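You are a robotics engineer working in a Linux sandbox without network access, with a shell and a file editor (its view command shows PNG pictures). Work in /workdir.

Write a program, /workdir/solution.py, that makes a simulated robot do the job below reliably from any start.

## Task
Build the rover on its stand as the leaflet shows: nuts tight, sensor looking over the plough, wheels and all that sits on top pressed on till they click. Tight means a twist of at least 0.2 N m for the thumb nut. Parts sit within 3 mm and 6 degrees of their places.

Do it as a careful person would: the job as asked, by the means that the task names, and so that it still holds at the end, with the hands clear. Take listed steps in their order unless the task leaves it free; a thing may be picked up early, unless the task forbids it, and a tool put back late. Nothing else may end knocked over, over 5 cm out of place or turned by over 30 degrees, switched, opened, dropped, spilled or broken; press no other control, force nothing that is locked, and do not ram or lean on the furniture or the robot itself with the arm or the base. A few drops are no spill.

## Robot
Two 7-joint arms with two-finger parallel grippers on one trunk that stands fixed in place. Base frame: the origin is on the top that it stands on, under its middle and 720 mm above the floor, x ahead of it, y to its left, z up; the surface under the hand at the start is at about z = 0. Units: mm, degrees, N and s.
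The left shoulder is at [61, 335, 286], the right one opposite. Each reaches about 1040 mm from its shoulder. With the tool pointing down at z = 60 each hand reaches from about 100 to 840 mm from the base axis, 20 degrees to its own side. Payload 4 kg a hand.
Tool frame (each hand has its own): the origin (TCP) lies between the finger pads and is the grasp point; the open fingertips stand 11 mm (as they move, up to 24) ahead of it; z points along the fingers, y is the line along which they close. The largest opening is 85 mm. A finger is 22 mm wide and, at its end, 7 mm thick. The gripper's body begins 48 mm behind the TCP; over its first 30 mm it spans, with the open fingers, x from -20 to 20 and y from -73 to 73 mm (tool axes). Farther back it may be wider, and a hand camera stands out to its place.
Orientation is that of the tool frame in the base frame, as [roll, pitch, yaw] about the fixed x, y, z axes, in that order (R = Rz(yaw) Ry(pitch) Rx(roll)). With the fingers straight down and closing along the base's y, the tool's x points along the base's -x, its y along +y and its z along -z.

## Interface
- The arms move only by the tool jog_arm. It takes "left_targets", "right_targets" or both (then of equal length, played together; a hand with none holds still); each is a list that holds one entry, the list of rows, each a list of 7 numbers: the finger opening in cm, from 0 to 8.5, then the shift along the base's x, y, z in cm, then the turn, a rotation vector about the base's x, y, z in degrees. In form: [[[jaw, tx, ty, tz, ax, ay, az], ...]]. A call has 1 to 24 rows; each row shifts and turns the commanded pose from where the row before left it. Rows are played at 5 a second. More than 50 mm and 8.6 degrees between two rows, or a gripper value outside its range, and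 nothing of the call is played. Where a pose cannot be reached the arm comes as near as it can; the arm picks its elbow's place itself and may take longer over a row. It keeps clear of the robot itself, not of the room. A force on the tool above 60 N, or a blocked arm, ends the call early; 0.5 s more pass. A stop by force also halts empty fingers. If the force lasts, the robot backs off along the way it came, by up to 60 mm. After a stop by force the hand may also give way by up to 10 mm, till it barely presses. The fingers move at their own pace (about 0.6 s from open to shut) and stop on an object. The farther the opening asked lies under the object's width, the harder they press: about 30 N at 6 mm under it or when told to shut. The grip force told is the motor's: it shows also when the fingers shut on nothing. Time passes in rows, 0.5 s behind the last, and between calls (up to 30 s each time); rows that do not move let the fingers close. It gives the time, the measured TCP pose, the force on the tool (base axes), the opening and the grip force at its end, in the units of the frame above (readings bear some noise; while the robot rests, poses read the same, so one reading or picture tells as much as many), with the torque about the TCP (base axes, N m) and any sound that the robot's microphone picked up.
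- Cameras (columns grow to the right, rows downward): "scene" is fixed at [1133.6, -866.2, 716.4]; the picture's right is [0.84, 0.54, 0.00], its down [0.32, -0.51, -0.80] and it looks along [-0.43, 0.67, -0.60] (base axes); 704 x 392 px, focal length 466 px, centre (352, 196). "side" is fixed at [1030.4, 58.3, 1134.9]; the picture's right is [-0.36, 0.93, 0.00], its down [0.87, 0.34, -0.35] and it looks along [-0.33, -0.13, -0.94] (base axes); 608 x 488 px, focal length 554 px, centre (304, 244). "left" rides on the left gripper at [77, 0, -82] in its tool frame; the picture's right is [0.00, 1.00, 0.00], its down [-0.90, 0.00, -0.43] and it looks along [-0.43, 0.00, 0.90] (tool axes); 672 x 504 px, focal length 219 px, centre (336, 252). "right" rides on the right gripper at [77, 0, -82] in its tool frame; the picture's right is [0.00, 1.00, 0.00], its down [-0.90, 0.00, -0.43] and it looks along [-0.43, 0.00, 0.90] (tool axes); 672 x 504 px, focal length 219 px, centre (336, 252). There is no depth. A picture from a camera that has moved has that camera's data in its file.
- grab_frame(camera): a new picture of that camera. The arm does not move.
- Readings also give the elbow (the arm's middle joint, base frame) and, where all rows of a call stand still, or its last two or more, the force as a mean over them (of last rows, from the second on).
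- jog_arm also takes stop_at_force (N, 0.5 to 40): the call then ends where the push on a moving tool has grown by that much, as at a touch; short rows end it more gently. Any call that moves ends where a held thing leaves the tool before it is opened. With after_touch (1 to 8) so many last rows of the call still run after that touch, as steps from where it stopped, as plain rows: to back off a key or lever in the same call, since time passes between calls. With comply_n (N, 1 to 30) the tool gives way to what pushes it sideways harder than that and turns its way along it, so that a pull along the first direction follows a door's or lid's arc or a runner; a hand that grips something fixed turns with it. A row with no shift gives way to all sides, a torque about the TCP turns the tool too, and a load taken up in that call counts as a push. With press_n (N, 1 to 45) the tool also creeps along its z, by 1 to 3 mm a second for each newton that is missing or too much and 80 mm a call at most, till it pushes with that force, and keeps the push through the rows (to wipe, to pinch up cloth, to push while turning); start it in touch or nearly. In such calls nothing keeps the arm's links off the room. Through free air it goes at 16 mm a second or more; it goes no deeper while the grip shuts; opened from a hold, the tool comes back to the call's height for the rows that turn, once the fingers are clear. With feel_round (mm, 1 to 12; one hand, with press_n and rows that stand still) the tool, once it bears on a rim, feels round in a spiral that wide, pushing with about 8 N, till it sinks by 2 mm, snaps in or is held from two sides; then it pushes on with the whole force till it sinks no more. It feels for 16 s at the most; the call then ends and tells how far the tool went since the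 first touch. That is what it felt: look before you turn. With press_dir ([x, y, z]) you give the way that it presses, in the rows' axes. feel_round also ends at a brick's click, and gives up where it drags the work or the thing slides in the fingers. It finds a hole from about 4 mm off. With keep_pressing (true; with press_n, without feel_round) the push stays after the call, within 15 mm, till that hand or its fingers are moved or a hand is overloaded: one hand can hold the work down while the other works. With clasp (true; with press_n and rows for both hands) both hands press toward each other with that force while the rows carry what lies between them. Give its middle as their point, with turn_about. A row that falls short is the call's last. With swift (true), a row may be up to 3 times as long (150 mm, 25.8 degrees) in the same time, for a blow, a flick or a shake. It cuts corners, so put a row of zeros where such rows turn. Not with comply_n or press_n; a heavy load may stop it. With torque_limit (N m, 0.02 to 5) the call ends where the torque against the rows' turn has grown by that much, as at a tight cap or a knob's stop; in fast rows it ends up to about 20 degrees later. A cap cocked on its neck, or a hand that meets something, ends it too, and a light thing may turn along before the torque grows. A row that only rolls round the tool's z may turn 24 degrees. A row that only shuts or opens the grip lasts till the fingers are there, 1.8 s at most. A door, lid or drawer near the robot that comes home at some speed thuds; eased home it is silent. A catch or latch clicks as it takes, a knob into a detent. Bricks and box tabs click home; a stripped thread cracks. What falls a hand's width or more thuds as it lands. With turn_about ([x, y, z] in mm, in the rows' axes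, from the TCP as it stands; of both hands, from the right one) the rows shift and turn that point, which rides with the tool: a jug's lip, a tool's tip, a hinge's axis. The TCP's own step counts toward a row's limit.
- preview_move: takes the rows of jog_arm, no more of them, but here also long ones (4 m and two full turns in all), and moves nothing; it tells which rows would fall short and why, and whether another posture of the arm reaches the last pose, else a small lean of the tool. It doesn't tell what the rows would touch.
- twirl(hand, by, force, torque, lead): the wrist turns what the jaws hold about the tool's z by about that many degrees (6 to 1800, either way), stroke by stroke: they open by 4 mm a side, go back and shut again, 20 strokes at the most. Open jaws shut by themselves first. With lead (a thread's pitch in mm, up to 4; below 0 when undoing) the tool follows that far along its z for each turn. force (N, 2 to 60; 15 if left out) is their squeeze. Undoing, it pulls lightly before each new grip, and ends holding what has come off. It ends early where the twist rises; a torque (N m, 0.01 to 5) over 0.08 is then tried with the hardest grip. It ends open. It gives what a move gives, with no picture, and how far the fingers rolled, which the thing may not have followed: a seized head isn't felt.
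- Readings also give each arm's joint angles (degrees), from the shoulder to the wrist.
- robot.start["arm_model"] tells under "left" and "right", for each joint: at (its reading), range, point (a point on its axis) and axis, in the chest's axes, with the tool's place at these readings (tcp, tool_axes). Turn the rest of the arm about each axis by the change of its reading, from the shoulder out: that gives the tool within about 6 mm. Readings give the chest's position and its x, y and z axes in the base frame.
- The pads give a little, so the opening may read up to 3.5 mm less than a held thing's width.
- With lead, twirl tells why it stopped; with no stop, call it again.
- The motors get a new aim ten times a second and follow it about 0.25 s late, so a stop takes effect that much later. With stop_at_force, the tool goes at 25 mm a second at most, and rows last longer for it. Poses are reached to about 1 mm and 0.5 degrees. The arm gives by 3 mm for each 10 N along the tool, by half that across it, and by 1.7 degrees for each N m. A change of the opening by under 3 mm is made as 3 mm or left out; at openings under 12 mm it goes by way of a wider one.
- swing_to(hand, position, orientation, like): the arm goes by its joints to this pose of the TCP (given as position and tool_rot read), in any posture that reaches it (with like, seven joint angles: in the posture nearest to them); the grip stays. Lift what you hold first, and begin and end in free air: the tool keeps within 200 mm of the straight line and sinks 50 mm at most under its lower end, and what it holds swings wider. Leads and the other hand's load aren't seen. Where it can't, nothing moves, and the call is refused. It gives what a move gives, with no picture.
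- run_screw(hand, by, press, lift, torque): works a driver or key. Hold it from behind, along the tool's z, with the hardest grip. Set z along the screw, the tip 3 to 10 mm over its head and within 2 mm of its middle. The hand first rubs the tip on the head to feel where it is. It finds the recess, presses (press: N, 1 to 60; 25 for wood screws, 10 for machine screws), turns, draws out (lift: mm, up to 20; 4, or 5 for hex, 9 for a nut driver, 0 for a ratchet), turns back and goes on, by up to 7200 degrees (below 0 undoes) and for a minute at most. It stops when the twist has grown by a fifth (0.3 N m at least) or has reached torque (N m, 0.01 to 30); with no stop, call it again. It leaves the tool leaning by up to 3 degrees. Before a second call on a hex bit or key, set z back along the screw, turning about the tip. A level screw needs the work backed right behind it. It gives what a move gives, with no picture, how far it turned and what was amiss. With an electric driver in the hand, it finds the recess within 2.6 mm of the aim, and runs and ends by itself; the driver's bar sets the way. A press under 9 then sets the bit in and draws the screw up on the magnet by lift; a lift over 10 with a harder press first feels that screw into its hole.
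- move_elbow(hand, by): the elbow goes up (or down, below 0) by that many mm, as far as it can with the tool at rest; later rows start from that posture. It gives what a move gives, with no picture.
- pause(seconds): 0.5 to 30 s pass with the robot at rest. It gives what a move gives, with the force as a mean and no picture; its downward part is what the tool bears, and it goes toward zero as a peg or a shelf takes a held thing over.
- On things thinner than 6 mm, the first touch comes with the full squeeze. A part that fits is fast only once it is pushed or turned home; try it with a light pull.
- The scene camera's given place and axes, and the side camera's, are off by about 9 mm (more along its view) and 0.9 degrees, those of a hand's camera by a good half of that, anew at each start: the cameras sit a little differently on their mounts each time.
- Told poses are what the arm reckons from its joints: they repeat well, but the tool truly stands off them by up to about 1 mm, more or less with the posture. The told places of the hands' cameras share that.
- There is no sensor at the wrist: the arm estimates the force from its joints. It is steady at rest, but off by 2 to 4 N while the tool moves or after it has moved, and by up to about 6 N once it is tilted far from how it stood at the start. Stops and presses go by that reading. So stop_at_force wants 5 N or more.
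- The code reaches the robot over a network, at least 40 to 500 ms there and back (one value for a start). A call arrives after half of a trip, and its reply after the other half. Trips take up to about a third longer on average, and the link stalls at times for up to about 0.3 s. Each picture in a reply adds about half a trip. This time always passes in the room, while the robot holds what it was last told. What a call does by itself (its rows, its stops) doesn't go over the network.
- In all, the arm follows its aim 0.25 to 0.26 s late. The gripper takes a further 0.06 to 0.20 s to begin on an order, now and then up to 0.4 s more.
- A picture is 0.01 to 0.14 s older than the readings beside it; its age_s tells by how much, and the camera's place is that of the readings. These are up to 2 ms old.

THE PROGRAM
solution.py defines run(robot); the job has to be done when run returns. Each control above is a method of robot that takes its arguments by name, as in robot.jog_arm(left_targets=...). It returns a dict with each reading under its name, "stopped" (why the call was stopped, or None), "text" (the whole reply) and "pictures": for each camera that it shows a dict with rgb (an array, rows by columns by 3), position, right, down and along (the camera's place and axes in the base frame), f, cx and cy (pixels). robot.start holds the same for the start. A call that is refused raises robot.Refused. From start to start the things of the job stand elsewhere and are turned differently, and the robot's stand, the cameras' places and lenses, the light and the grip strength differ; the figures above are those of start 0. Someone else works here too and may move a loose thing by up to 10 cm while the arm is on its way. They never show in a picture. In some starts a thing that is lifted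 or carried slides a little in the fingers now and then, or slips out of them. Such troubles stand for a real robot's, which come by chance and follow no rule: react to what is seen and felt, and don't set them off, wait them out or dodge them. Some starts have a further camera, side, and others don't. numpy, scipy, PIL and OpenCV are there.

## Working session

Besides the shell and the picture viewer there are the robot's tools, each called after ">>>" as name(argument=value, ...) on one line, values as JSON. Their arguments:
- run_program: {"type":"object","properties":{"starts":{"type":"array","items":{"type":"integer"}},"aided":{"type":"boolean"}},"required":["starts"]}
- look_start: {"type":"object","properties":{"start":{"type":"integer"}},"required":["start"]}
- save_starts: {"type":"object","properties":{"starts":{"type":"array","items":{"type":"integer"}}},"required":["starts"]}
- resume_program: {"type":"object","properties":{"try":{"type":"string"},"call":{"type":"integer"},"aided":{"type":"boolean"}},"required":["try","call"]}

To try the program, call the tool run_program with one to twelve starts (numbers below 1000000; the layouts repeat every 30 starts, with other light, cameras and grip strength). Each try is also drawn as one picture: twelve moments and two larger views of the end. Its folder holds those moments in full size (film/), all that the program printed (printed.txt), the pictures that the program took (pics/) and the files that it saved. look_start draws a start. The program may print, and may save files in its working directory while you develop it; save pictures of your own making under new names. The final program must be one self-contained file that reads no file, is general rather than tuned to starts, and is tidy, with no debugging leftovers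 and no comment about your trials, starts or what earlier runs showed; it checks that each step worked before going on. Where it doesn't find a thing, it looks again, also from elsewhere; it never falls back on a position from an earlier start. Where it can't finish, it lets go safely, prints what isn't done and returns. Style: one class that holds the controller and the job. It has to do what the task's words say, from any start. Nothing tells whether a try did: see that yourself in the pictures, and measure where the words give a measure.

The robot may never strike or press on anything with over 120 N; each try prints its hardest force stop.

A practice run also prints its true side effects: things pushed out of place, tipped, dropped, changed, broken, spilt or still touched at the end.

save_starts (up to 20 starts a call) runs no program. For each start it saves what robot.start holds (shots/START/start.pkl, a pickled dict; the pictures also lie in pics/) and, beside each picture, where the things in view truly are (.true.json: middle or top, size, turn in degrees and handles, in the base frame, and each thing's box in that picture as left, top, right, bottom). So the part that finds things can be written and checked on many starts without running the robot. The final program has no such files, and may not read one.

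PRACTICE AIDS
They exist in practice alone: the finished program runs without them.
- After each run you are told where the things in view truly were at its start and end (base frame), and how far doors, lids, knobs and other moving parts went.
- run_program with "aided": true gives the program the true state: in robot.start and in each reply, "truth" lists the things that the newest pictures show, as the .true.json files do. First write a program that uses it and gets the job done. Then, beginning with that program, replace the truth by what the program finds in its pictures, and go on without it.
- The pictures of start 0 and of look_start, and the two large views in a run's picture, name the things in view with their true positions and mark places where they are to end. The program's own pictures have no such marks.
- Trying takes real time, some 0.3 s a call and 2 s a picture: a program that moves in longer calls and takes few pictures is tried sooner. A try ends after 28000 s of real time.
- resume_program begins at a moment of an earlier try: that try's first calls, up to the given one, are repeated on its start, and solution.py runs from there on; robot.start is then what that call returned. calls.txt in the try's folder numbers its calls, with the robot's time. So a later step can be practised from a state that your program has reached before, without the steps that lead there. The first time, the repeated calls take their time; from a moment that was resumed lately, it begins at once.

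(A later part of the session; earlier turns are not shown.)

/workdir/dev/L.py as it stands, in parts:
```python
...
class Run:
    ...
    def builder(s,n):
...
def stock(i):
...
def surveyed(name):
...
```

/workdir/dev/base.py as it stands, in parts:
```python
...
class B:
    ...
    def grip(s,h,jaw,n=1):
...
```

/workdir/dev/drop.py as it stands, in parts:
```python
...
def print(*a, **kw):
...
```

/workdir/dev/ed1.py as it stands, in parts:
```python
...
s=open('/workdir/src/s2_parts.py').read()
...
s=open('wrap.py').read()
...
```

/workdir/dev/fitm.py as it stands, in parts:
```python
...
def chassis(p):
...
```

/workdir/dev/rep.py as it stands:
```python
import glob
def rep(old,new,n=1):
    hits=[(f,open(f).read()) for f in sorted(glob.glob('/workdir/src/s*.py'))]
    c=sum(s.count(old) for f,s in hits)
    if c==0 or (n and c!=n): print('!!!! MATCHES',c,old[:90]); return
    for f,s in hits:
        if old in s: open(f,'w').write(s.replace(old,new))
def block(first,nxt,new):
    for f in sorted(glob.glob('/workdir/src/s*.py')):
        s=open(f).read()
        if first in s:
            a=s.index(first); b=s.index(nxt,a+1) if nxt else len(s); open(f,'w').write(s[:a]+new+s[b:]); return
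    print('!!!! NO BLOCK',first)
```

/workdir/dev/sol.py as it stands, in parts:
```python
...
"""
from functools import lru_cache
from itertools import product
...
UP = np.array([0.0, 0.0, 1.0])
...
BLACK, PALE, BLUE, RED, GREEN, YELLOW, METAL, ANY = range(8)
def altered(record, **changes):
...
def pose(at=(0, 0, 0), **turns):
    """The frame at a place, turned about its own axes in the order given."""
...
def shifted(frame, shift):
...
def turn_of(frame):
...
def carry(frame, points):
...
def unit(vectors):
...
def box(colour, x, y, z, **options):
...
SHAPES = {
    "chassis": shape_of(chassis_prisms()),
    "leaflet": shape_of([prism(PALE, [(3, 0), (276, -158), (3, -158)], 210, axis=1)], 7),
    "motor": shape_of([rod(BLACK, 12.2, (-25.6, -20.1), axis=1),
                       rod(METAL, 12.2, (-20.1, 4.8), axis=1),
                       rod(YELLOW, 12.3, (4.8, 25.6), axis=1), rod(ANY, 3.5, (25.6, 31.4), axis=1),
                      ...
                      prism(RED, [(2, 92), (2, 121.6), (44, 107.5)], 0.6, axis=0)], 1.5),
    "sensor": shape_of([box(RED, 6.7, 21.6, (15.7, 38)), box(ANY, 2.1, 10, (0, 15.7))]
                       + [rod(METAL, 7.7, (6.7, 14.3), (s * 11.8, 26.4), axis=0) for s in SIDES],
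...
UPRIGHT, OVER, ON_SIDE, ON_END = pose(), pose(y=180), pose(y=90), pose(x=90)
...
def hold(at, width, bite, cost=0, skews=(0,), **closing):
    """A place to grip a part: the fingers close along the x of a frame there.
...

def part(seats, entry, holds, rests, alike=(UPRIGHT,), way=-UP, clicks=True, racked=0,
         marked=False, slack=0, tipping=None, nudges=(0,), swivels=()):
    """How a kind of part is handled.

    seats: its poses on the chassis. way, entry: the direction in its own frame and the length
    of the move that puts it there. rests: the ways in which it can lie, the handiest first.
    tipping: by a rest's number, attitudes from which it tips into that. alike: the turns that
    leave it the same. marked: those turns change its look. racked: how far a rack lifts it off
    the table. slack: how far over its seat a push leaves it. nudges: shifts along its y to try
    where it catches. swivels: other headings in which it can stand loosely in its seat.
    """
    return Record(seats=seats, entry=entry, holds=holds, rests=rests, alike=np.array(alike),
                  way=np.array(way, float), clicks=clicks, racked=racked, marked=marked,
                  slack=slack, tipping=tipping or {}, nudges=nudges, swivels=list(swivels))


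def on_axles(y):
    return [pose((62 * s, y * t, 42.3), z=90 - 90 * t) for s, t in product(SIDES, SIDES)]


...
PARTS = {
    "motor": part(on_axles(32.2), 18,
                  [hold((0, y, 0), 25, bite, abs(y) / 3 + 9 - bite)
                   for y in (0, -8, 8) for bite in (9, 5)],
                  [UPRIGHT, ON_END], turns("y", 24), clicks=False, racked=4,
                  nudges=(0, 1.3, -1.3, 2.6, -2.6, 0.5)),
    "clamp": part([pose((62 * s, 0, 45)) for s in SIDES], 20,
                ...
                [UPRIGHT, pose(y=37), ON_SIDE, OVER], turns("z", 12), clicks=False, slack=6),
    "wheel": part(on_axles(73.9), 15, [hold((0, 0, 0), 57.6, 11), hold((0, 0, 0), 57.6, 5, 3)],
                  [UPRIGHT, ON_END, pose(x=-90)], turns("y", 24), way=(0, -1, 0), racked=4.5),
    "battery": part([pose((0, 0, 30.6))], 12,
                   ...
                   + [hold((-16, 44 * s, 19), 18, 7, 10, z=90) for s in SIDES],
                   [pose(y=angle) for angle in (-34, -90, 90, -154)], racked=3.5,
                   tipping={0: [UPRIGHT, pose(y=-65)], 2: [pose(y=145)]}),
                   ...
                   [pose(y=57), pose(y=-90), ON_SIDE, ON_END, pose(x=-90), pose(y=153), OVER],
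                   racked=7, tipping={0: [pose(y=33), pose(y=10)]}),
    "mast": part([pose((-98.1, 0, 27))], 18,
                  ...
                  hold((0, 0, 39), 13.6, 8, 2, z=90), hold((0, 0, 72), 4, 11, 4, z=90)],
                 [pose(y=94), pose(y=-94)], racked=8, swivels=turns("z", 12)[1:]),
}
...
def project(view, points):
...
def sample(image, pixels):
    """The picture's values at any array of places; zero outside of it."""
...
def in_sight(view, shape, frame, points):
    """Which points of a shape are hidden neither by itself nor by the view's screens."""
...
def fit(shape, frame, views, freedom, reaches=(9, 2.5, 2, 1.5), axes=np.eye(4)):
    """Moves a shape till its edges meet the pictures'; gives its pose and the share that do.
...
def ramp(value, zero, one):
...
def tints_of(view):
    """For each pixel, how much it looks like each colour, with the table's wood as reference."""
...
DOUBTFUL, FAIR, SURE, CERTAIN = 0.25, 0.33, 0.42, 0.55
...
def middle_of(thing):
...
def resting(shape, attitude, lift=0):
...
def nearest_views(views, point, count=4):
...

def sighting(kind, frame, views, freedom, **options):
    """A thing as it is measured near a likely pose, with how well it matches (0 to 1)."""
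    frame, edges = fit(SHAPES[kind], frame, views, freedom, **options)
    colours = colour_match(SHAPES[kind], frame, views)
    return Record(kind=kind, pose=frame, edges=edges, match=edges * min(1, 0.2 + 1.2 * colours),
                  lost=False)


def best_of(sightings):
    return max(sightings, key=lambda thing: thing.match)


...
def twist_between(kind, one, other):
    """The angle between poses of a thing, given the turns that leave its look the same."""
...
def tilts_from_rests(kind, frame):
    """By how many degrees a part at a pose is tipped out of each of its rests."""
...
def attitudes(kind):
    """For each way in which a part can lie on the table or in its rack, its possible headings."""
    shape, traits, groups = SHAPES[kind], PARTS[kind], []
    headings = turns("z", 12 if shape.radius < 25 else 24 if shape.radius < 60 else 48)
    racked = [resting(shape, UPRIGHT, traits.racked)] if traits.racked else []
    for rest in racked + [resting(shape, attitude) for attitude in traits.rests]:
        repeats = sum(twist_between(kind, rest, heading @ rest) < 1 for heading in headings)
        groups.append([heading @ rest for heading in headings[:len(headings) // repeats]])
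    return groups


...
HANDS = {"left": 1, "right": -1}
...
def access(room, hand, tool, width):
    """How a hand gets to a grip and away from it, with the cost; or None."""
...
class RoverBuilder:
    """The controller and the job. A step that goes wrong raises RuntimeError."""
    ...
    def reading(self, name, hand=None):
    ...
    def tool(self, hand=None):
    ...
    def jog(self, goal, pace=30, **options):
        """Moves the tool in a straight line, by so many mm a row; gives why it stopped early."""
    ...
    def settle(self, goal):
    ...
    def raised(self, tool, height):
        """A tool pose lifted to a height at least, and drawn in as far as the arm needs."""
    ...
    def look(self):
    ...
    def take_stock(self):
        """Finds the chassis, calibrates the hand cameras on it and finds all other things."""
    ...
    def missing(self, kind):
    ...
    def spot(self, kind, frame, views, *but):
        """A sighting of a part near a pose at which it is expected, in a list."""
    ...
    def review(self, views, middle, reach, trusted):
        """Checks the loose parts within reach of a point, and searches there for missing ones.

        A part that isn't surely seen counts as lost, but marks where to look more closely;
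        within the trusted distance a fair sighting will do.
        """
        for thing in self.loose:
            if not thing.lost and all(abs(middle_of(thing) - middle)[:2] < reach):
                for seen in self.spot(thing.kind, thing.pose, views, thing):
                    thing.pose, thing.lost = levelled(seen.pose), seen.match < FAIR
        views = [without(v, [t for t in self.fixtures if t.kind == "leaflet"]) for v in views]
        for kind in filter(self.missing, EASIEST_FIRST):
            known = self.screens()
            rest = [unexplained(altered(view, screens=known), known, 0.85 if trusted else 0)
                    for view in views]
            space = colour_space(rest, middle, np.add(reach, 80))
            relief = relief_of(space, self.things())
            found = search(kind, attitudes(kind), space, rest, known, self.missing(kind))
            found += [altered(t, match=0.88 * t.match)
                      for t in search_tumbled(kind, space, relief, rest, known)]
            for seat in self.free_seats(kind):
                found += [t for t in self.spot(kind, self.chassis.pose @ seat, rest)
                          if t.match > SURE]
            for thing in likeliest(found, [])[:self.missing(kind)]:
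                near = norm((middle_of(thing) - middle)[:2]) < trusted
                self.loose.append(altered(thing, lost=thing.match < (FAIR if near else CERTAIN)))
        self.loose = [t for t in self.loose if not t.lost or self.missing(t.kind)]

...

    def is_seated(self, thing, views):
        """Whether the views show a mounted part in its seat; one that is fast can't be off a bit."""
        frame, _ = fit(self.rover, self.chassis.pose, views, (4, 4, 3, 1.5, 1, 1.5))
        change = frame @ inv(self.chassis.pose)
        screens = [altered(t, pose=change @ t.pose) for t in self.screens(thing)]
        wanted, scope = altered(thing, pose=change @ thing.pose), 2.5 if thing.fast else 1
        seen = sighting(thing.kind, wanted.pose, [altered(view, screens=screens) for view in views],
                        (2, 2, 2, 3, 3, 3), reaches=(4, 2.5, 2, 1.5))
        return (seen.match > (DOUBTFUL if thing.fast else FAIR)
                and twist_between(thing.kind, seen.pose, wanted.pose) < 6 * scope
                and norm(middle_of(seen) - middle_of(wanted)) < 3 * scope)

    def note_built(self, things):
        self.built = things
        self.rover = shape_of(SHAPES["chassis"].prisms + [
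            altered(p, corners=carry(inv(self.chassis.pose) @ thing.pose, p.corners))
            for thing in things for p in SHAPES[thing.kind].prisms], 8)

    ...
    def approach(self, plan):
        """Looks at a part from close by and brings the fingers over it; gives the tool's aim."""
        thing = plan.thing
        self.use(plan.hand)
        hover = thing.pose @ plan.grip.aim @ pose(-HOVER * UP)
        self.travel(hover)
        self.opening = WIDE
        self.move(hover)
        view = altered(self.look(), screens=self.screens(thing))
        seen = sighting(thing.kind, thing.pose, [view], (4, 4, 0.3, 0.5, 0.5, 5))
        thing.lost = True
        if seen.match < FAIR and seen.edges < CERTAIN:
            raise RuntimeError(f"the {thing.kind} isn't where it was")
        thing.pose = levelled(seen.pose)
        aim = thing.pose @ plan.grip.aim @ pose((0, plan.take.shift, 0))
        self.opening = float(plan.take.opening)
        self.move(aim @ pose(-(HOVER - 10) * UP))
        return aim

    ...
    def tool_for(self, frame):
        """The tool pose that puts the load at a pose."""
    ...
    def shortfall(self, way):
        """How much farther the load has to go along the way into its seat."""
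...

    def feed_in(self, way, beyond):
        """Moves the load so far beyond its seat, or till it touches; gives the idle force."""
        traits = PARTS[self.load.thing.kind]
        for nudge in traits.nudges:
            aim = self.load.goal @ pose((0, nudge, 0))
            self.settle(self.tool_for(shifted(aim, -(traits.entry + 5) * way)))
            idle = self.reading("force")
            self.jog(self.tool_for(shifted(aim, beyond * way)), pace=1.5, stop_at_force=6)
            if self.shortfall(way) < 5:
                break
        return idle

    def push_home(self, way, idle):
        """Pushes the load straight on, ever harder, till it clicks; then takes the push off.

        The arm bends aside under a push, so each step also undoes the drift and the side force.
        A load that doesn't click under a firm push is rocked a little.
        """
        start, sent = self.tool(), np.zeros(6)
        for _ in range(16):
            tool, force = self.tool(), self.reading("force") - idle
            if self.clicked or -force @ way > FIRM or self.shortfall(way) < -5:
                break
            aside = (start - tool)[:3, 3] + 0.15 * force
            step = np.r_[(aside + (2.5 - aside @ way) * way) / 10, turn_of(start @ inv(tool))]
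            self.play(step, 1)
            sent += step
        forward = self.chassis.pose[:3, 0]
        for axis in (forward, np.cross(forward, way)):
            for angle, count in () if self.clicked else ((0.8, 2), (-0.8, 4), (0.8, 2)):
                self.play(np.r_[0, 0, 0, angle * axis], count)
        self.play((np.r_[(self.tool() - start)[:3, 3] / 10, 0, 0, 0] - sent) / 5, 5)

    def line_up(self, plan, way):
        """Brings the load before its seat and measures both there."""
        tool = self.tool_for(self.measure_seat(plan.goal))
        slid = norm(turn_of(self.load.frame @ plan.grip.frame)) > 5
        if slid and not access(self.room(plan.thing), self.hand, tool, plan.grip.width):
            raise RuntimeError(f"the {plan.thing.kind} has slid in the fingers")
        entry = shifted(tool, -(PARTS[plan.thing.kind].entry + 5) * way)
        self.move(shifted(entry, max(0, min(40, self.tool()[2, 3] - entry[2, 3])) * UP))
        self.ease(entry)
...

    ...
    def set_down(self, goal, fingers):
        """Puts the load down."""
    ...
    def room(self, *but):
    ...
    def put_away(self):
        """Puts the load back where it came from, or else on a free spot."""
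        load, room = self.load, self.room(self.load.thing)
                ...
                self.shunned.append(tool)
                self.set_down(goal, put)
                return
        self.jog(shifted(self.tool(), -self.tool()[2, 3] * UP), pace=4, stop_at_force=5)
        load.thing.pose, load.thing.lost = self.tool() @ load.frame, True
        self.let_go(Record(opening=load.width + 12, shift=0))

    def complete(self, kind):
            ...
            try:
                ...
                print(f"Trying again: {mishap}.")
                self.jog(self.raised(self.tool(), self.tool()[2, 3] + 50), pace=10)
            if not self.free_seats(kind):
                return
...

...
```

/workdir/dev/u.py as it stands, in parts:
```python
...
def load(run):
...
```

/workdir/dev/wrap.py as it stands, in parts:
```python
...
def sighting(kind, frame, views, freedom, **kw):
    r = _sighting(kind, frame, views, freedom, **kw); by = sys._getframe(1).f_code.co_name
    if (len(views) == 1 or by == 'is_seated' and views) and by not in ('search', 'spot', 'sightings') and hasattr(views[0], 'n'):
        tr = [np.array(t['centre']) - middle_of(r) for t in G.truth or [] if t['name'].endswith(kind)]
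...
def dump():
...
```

```bash
cd /workdir/dev; cat > ed12.py <<'E'
from rep import *
block('def part(','def on_axles','''def part(seats, entry, holds, rests, alike=(UPRIGHT,), way=-UP, clicks=True, lifts=(),
         marked=False, slack=0, tipping=None, ledge=None, swivels=()):
    """How a kind of part is handled.

    seats: its poses on the chassis.
    way, entry: the direction in its own frame and the length of the move that puts it there.
    rests: the ways in which it can lie, the handiest first.
    tipping: by a rest's number, attitudes from which it tips into that rest.
    lifts: how far off the table it may also stand upright, as in a rack.
    alike: the turns that leave it the same; marked: those turns change its look.
    slack: how far over its seat a push leaves it.
    ledge: caught farther than this over its seat, it is off toward its -y, else toward its +y.
    swivels: other headings in which it can stand loosely in its seat.
    """
    return Record(seats=seats, entry=entry, holds=holds, rests=rests, alike=np.array(alike),
                  way=np.array(way, float), clicks=clicks, lifts=lifts, marked=marked,
                  slack=slack, tipping=tipping or {}, ledge=ledge, swivels=list(swivels))


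''')
rep('''clicks=False, racked=4,
                  nudges=(0, 1.3, -1.3, 2.6, -2.6, 0.5)),''','clicks=False, lifts=[4], ledge=16.5),')
rep('''[hold((0, 0, 0), 57.6, 11), hold((0, 0, 0), 57.6, 5, 3)],''','''[hold((0, 3, 0), 57.6, 11), hold((0, 3, 0), 57.6, 5, 3)],''')
rep('racked=4.5','lifts=[4.5]'); rep('racked=3.5','lifts=[0, 3.5]'); rep('racked=7','lifts=[0]'); rep('racked=8','lifts=[8]')
rep('box(ANY, 2.1, 10, (0, 15.7))','box(ANY, 2.1, 10, (1, 15.7))')
rep('''    racked = [resting(shape, UPRIGHT, traits.racked)] if traits.racked else []
    for rest in racked + ''','''    standing = [resting(shape, UPRIGHT, lift) for lift in traits.lifts]
    for rest in standing + ''')
block('    def feed_in(','    def push_home','''    def feed_in(self, way, beyond):
        """Moves the load so far beyond its seat, or till it touches; gives the idle force."""
        traits, aim = PARTS[self.load.thing.kind], self.load.goal
        for _ in range(7):
            self.settle(self.tool_for(shifted(aim, -(traits.entry + 5) * way)))
            idle = self.reading("force")
            self.jog(self.tool_for(shifted(aim, beyond * way)), pace=1.5, stop_at_force=6)
            if not traits.ledge or self.shortfall(way) < 5:
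                break
            aim = aim @ pose((0, 0.7 * np.sign(self.shortfall(way) - traits.ledge), 0))
        return idle

''')
rep('''def sighting(kind, frame, views, freedom, **options):
    """A thing as it is measured near a likely pose, with how well it matches (0 to 1)."""
    frame, edges = fit(SHAPES[kind], frame, views, freedom, **options)
''','''def cap_shown(frame, views):
    """How much the views speak for (or, below 0, against) a wheel's blue cap at a pose."""
    shape = SHAPES["wheel"]
    cap, votes = shape.points[shape.colours == BLUE] * [0.6, 1, 0.6], 0
    for view in views:
        facing = ramp(unit(carry(inv(frame), view.pose[:3, 3]))[1], 0.2, 0.6)
        blue = sample(tints_of(view), project(view, carry(frame, cap)))[:, BLUE] / 255
        votes += facing * np.mean((blue - 0.3) * in_sight(view, shape, frame, cap))
    return votes


def sighting(kind, frame, views, freedom, **options):
    """A thing as it is measured near a likely pose, with how well it matches (0 to 1)."""
    frame, edges = fit(SHAPES[kind], frame, views, freedom, **options)
    reverse = frame @ pose(z=180)
    if kind == "wheel" and cap_shown(reverse, views) > cap_shown(frame, views) + 0.05:
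        frame, edges = fit(SHAPES[kind], reverse, views, freedom, **options)
''')
rep('''                  lost=False)


def best_of''','''                  lost=False, studied=False)


def best_of''')
rep('''                self.loose.append(altered(thing, lost=thing.match < (FAIR if near else CERTAIN)))''',
'''                self.loose.append(altered(thing, studied=near,
                                          lost=thing.match < (FAIR if near else CERTAIN)))''')
rep('''        if seen.match < FAIR and seen.edges < CERTAIN:
''','''        doubt = seen.match < (FAIR if thing.studied else SURE) and seen.edges < CERTAIN
        if doubt or twist_between(thing.kind, seen.pose, thing.pose) > 30:
''')
rep('''                self.jog(self.raised(self.tool(), self.tool()[2, 3] + 50), pace=10)
''','''                with suppress(RuntimeError):
                    self.jog(self.raised(self.tool(), self.tool()[2, 3] + 50), pace=10)
''')
rep('from functools import','from contextlib import suppress\nfrom functools import')
rep('''                self.set_down(goal, put)
                return
''','''                self.set_down(goal, put)
                load.thing.lost = True
                return
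''')
rep('"""Puts the load back where it came from, or else on a free spot."""','"""Puts the load back where it came from, or else on a free spot, to be studied anew."""')
E
python ed12.py; cat > t27.py <<'E'
from L import *
from multiprocessing import Pool
def one(d):
    R,b,views=surveyed(d.split('/')[-1]); o=d[-12:]; W=[];S=[];A=[]
    for t in b.loose:
        if t.kind=='wheel':
            V=nearest_views(views,middle_of(t)); W.append(cap_shown(t.pose,V)-cap_shown(t.pose@pose(z=180),V))
    seen=set()
    for f in R.fits:
        if (f['n'],f['kind']) in seen or f['match']<.33 or f['n']>900: continue
        seen.add((f['n'],f['kind']))
        if f['kind']=='wheel':
            V=[altered(R.view(f['n']),screens=f['screens'])]; A.append((round(float(cap_shown(f['pose'],V)-cap_shown(f['pose']@pose(z=180),V)),2),f['n'],f['by'][:3]))
        if f['kind']=='sensor' and f['by'] in('approach','is_seated'):
            V=[altered(R.view(f['n']),screens=f['screens'])]; s=sighting('sensor',f['pose']@pose(z=180),V,(4,4,.3,.5,.5,5)); S.append(f"{f['by'][0]}{f['match']:.2f}/{s.match:.2f},{s.edges:.2f}")
    print(o,np.array(W),sorted(A)[:3],*S[:4],flush=True)
Pool(2).map(one,sorted(glob.glob('/workdir/runs/01[59]*')),1)
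E
python t27.py
```

```text
/015_start11 [0.35 0.36 0.83 0.58] []
/015_start12 [0.27 0.69 0.41 0.27] []
/015_start10 [0.29 0.28 0.31 0.79] [(0.0, 333, 'mea'), (0.0, 361, 'mea'), (0.0, 388, 'mea')] a0.55/0.39,0.39 a0.44/0.34,0.34 a0.46/0.37,0.37 a0.43/0.36,0.36
/015_start13 [0.71 0.35 0.41 0.42] [(-0.4, 516, 'app'), (0.0, 349, 'mea'), (0.0, 377, 'mea')]
/015_start15 [0.49 0.74 0.37 0.75] []
/015_start14 [0.64 0.37 0.52 0.9 ] [(0.0, 281, 'mea'), (0.0, 309, 'mea'), (0.0, 335, 'mea')]
/015_start26 [0.48 0.66 0.65 0.73] [(0.0, 329, 'mea'), (0.0, 358, 'mea'), (0.0, 386, 'mea')] a0.56/0.37,0.43 i0.57/0.49,0.49 i0.49/0.35,0.35
/015_start27 [0.96 0.49 0.35 0.49] [(0.0, 348, 'mea'), (0.0, 376, 'mea'), (0.0, 404, 'mea')] a0.67/0.53,0.54 i0.57/0.47,0.47 i0.61/0.37,0.37 i0.61/0.38,0.38
/019_start23 [0.68 0.55 0.5  0.43] [(-0.01, 399, 'is_'), (-0.0, 367, 'app'), (0.0, 732, 'is_')] a0.60/0.43,0.43 a0.54/0.38,0.38 i0.48/0.26,0.26 i0.44/0.31,0.31
/019_start24 [0.75 0.77 0.48 0.7 ] [(0.03, 405, 'is_'), (0.04, 336, 'is_'), (0.04, 370, 'is_')] a0.56/0.29,0.33 a0.54/0.42,0.56 a0.62/0.58,0.68
/019_start25 [0.55 0.95 0.23 0.21] [(0.02, 463, 'is_'), (0.03, 607, 'is_'), (0.04, 396, 'is_')] a0.36/0.28,0.28 a0.56/0.36,0.36 a0.63/0.33,0.44 i0.67/0.48,0.48
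/019_start29 [0.92 0.75 0.44 0.41] [(0.0, 665, 'is_'), (0.02, 331, 'is_'), (0.05, 366, 'is_')] a0.46/0.26,0.35 i0.68/0.54,0.54 i0.55/0.33,0.33
/019_start30 [0.28 0.7  0.55 0.52] [(0.0, 704, 'is_'), (0.01, 344, 'is_'), (0.02, 377, 'is_')] a0.67/0.44,0.52 a0.70/0.42,0.42 i0.52/0.33,0.33 i0.48/0.35,0.35
/019_start28 [ 0.69 -0.51  0.69  0.79] [(-0.6, 368, 'mea'), (-0.6, 380, 'mea'), (-0.6, 392, 'mea')]
/019_start31 [0.24 0.48 0.31 0.79] [(0.02, 342, 'is_'), (0.03, 628, 'is_'), (0.04, 378, 'is_')] a0.52/0.39,0.39 a0.61/0.36,0.36 i0.66/0.42,0.42 i0.60/0.41,0.41
```

```bash
cd /workdir/dev; cat > ed13.py <<'E'
from rep import *
rep('''def best_of(sightings):''','''def is_reversed(thing, views):
    """Whether the views suit a part that has a front better when that faces the other way."""
    rival = sighting(thing.kind, thing.pose @ pose(z=180), views, (4, 4, 1, 1, 1, 5))
    return len(PARTS[thing.kind].alike) == 1 and rival.match > thing.match + 0.03


def best_of(sightings):''')
block('        doubt = seen.match <','            raise RuntimeError(f"the {thing.kind} isn','''        clear = seen.match > (FAIR if thing.studied else SURE) or seen.edges > CERTAIN
        if (not clear or twist_between(thing.kind, seen.pose, thing.pose) > 30
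                or not thing.studied and is_reversed(seen, [view])):
''')
block('    def is_seated(','    def note_built','''    def is_seated(self, thing, views):
        """Whether the views show a mounted part in its seat; a fast one can't be a little off."""
        frame, _ = fit(self.rover, self.chassis.pose, views, (4, 4, 3, 1.5, 1, 1.5))
        change = frame @ inv(self.chassis.pose)
        screens = [altered(t, pose=change @ t.pose) for t in self.screens(thing)]
        views = [altered(view, screens=screens) for view in views]
        wanted, scope = altered(thing, pose=change @ thing.pose), 2.5 if thing.fast else 1
        seen = sighting(thing.kind, wanted.pose, views, (2, 2, 2, 3, 3, 3),
                        reaches=(4, 2.5, 2, 1.5))
        return (seen.match > (DOUBTFUL if thing.fast else FAIR) and not is_reversed(seen, views)
                and twist_between(thing.kind, seen.pose, wanted.pose) < 6 * scope
                and norm(middle_of(seen) - middle_of(wanted)) < 3 * scope)

''')
rep('''        slid = norm(turn_of(self.load.frame @ plan.grip.frame)) > 5
        if slid and not access(self.room(plan.thing), self.hand, tool, plan.grip.width):
            raise RuntimeError(f"the {plan.thing.kind} has slid in the fingers")
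''','''        twist, room = norm(turn_of(self.load.frame @ plan.grip.frame)), self.room(plan.thing)
        if twist > 45 or twist > 5 and not access(room, self.hand, tool, plan.grip.width):
            raise RuntimeError(f"the {plan.thing.kind} sits badly in the fingers")
''')
E
python ed13.py; sed -i "s/by not in ('search', 'spot', 'sightings')/by not in ('search', 'spot', 'sightings', 'is_reversed')/" wrap.py
cat > t28.py <<'E'
from L import *
from multiprocessing import Pool
# redo take_stock offline on recorded surveys
def one(d):
    R=Run(d.split('/')[-1]); n=R.cks[0][0]; old=R.builder(n); V=[R.view(k) for k in R.V if k<=n]
    b=RoverBuilder(Record(start=dict(pictures={}))); b.use=lambda h:None; t0=time.time()
    b.survey=lambda m,r:{h:[v for v in V if v.hand==h] for h in HANDS}
    fc=sol.find_chassis; sol.find_chassis=lambda v:fc(v) if v else None
    b.take_stock(); sol.find_chassis=fc; o=f'{d[-12:]} v{len(V)} {time.time()-t0:.0f}s'
    for k in PARTS:
        if b.missing(k): o+=f' MISSING {k}'
    for t in b.loose:
        m=[u for u in old.loose if u.kind==t.kind and norm(middle_of(u)-middle_of(t))<2.5 and twist_between(t.kind,u.pose,t.pose)<8]; tl=tilts_from_rests(t.kind,t.pose)
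        if not m or t.match<.47 or t.kind in('sensor','plough'): o+=f" {'' if m else '*'}{t.kind[:3]} {t.match:.2f} r{np.argmin(tl)}+{min(tl):.0f} z{t.pose[2,3]:.1f}"
    print(o,flush=True); return d[-12:],{k:v for k,v in vars(b).items() if k in('chassis','fixtures','loose','mounts')}
pickle.dump(Pool(2).map(one,sorted(glob.glob('/workdir/runs/'+sys.argv[1])),1),open('/workdir/tmp/stock.pkl','wb'))
E
python t28.py '01[589]*'
```

```text
/015_start10 v11 26s sen 0.61 r0+57 z-1.2 plo 0.66 r0+34 z1.1
/015_start11 v11 34s sen 0.67 r0+57 z-1.1 mot 0.42 r0+0 z15.9 mot 0.37 r0+0 z15.9 plo 0.67 r0+1 z4.8
/015_start12 v11 30s sen 0.60 r0+57 z-1.4 plo 0.72 r0+34 z3.6
/015_start13 v11 30s con 0.46 r0+0 z-0.5 sen 0.52 r0+57 z-1.0 plo 0.72 r0+34 z0.7
/015_start14 v11 29s sen 0.52 r0+57 z-1.4 mot 0.46 r0+0 z17.0 mot 0.45 r0+0 z15.4 plo 0.68 r0+1 z4.6
/015_start15 v11 31s sen 0.62 r0+57 z-1.2 plo 0.75 r0+34 z3.4
/015_start26 v11 29s cla 0.43 r0+0 z-0.0 sen 0.51 r0+57 z-1.3 mot 0.46 r0+0 z16.6 mot 0.45 r0+0 z16.4 plo 0.68 r0+34 z0.9
/015_start27 v11 29s sen 0.63 r0+57 z-0.9 plo 0.81 r0+1 z4.3
/018_start17 v11 28s *sen 0.52 r0+57 z-0.9 plo 0.65 r0+34 z0.8
/018_start16 v11 39s bat 0.47 r0+0 z-1.7 sen 0.39 r3+0 z21.4 mot 0.46 r0+0 z16.7 mot 0.43 r0+0 z16.1 mot 0.43 r0+0 z16.0 plo 0.62 r0+34 z0.3
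/018_start18 v11 24s *sen 0.57 r0+57 z-1.3 plo 0.76 r0+34 z0.1
/018_start19 v11 38s con 0.43 r0+0 z0.3 whe 0.39 r0+0 z34.9 *sen 0.58 r0+57 z-1.8 mot 0.47 r0+0 z16.2 plo 0.68 r0+5 z1.6
/018_start20 v11 26s *sen 0.52 r0+57 z-1.9 plo 0.47 r3+0 z34.8
/018_start21 v11 34s *sen 0.60 r0+57 z-1.6 plo 0.72 r0+34 z0.5
/018_start22 v11 40s *sen 0.44 r0+57 z-1.3 mot 0.42 r0+0 z17.9 mot 0.42 r0+0 z16.5 plo 0.69 r0+34 z0.5
/019_start23 v11 31s *sen 0.50 r0+57 z-1.3 mot 0.46 r0+0 z16.1 mot 0.41 r0+0 z16.9 plo 0.70 r0+34 z0.8
/019_start24 v11 26s *sen 0.56 r0+57 z-1.1 plo 0.85 r0+34 z0.9
/019_start25 v11 30s cla 0.46 r0+0 z0.5 *sen 0.64 r0+57 z-2.3 mot 0.47 r0+0 z16.2 mot 0.45 r0+0 z16.1 plo 0.74 r0+34 z2.7
/019_start28 v11 28s *whe 0.57 r0+0 z32.5 *sen 0.60 r0+57 z-1.2 plo 0.71 r0+34 z1.1
/019_start29 v11 32s *sen 0.61 r0+57 z-1.4 plo 0.70 r0+34 z0.0
/019_start30 v11 30s *sen 0.53 r0+57 z-1.5 mot 0.46 r0+0 z16.5 mot 0.45 r0+0 z16.0 plo 0.72 r0+4 z3.3
/019_start31 v11 34s *sen 0.61 r0+57 z-1.0 plo 0.69 r0+34 z1.0
```

```bash
cd /workdir; ls; wc -l src/*; cat mk.sh; free -m; nproc
```

```text
dev
mk.sh
mont.py
pics
runs
shots
solution.py
src
start0
tab.py
tmp
  183 src/s1_geometry.py
  199 src/s2_parts.py
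  158 src/s3_vision.py
  378 src/s4_search.py
  240 src/s5_plan.py
  723 src/s6_job.py
 1881 total
#!/bin/bash
cd /workdir; cat src/s*.py "$@" > solution.py; python -c "import solution" ; rm -f log.txt
               total        used        free      shared  buff/cache   available
Mem:            3984         308        3472          13         438        3676
Swap:              0           0           0
2
```

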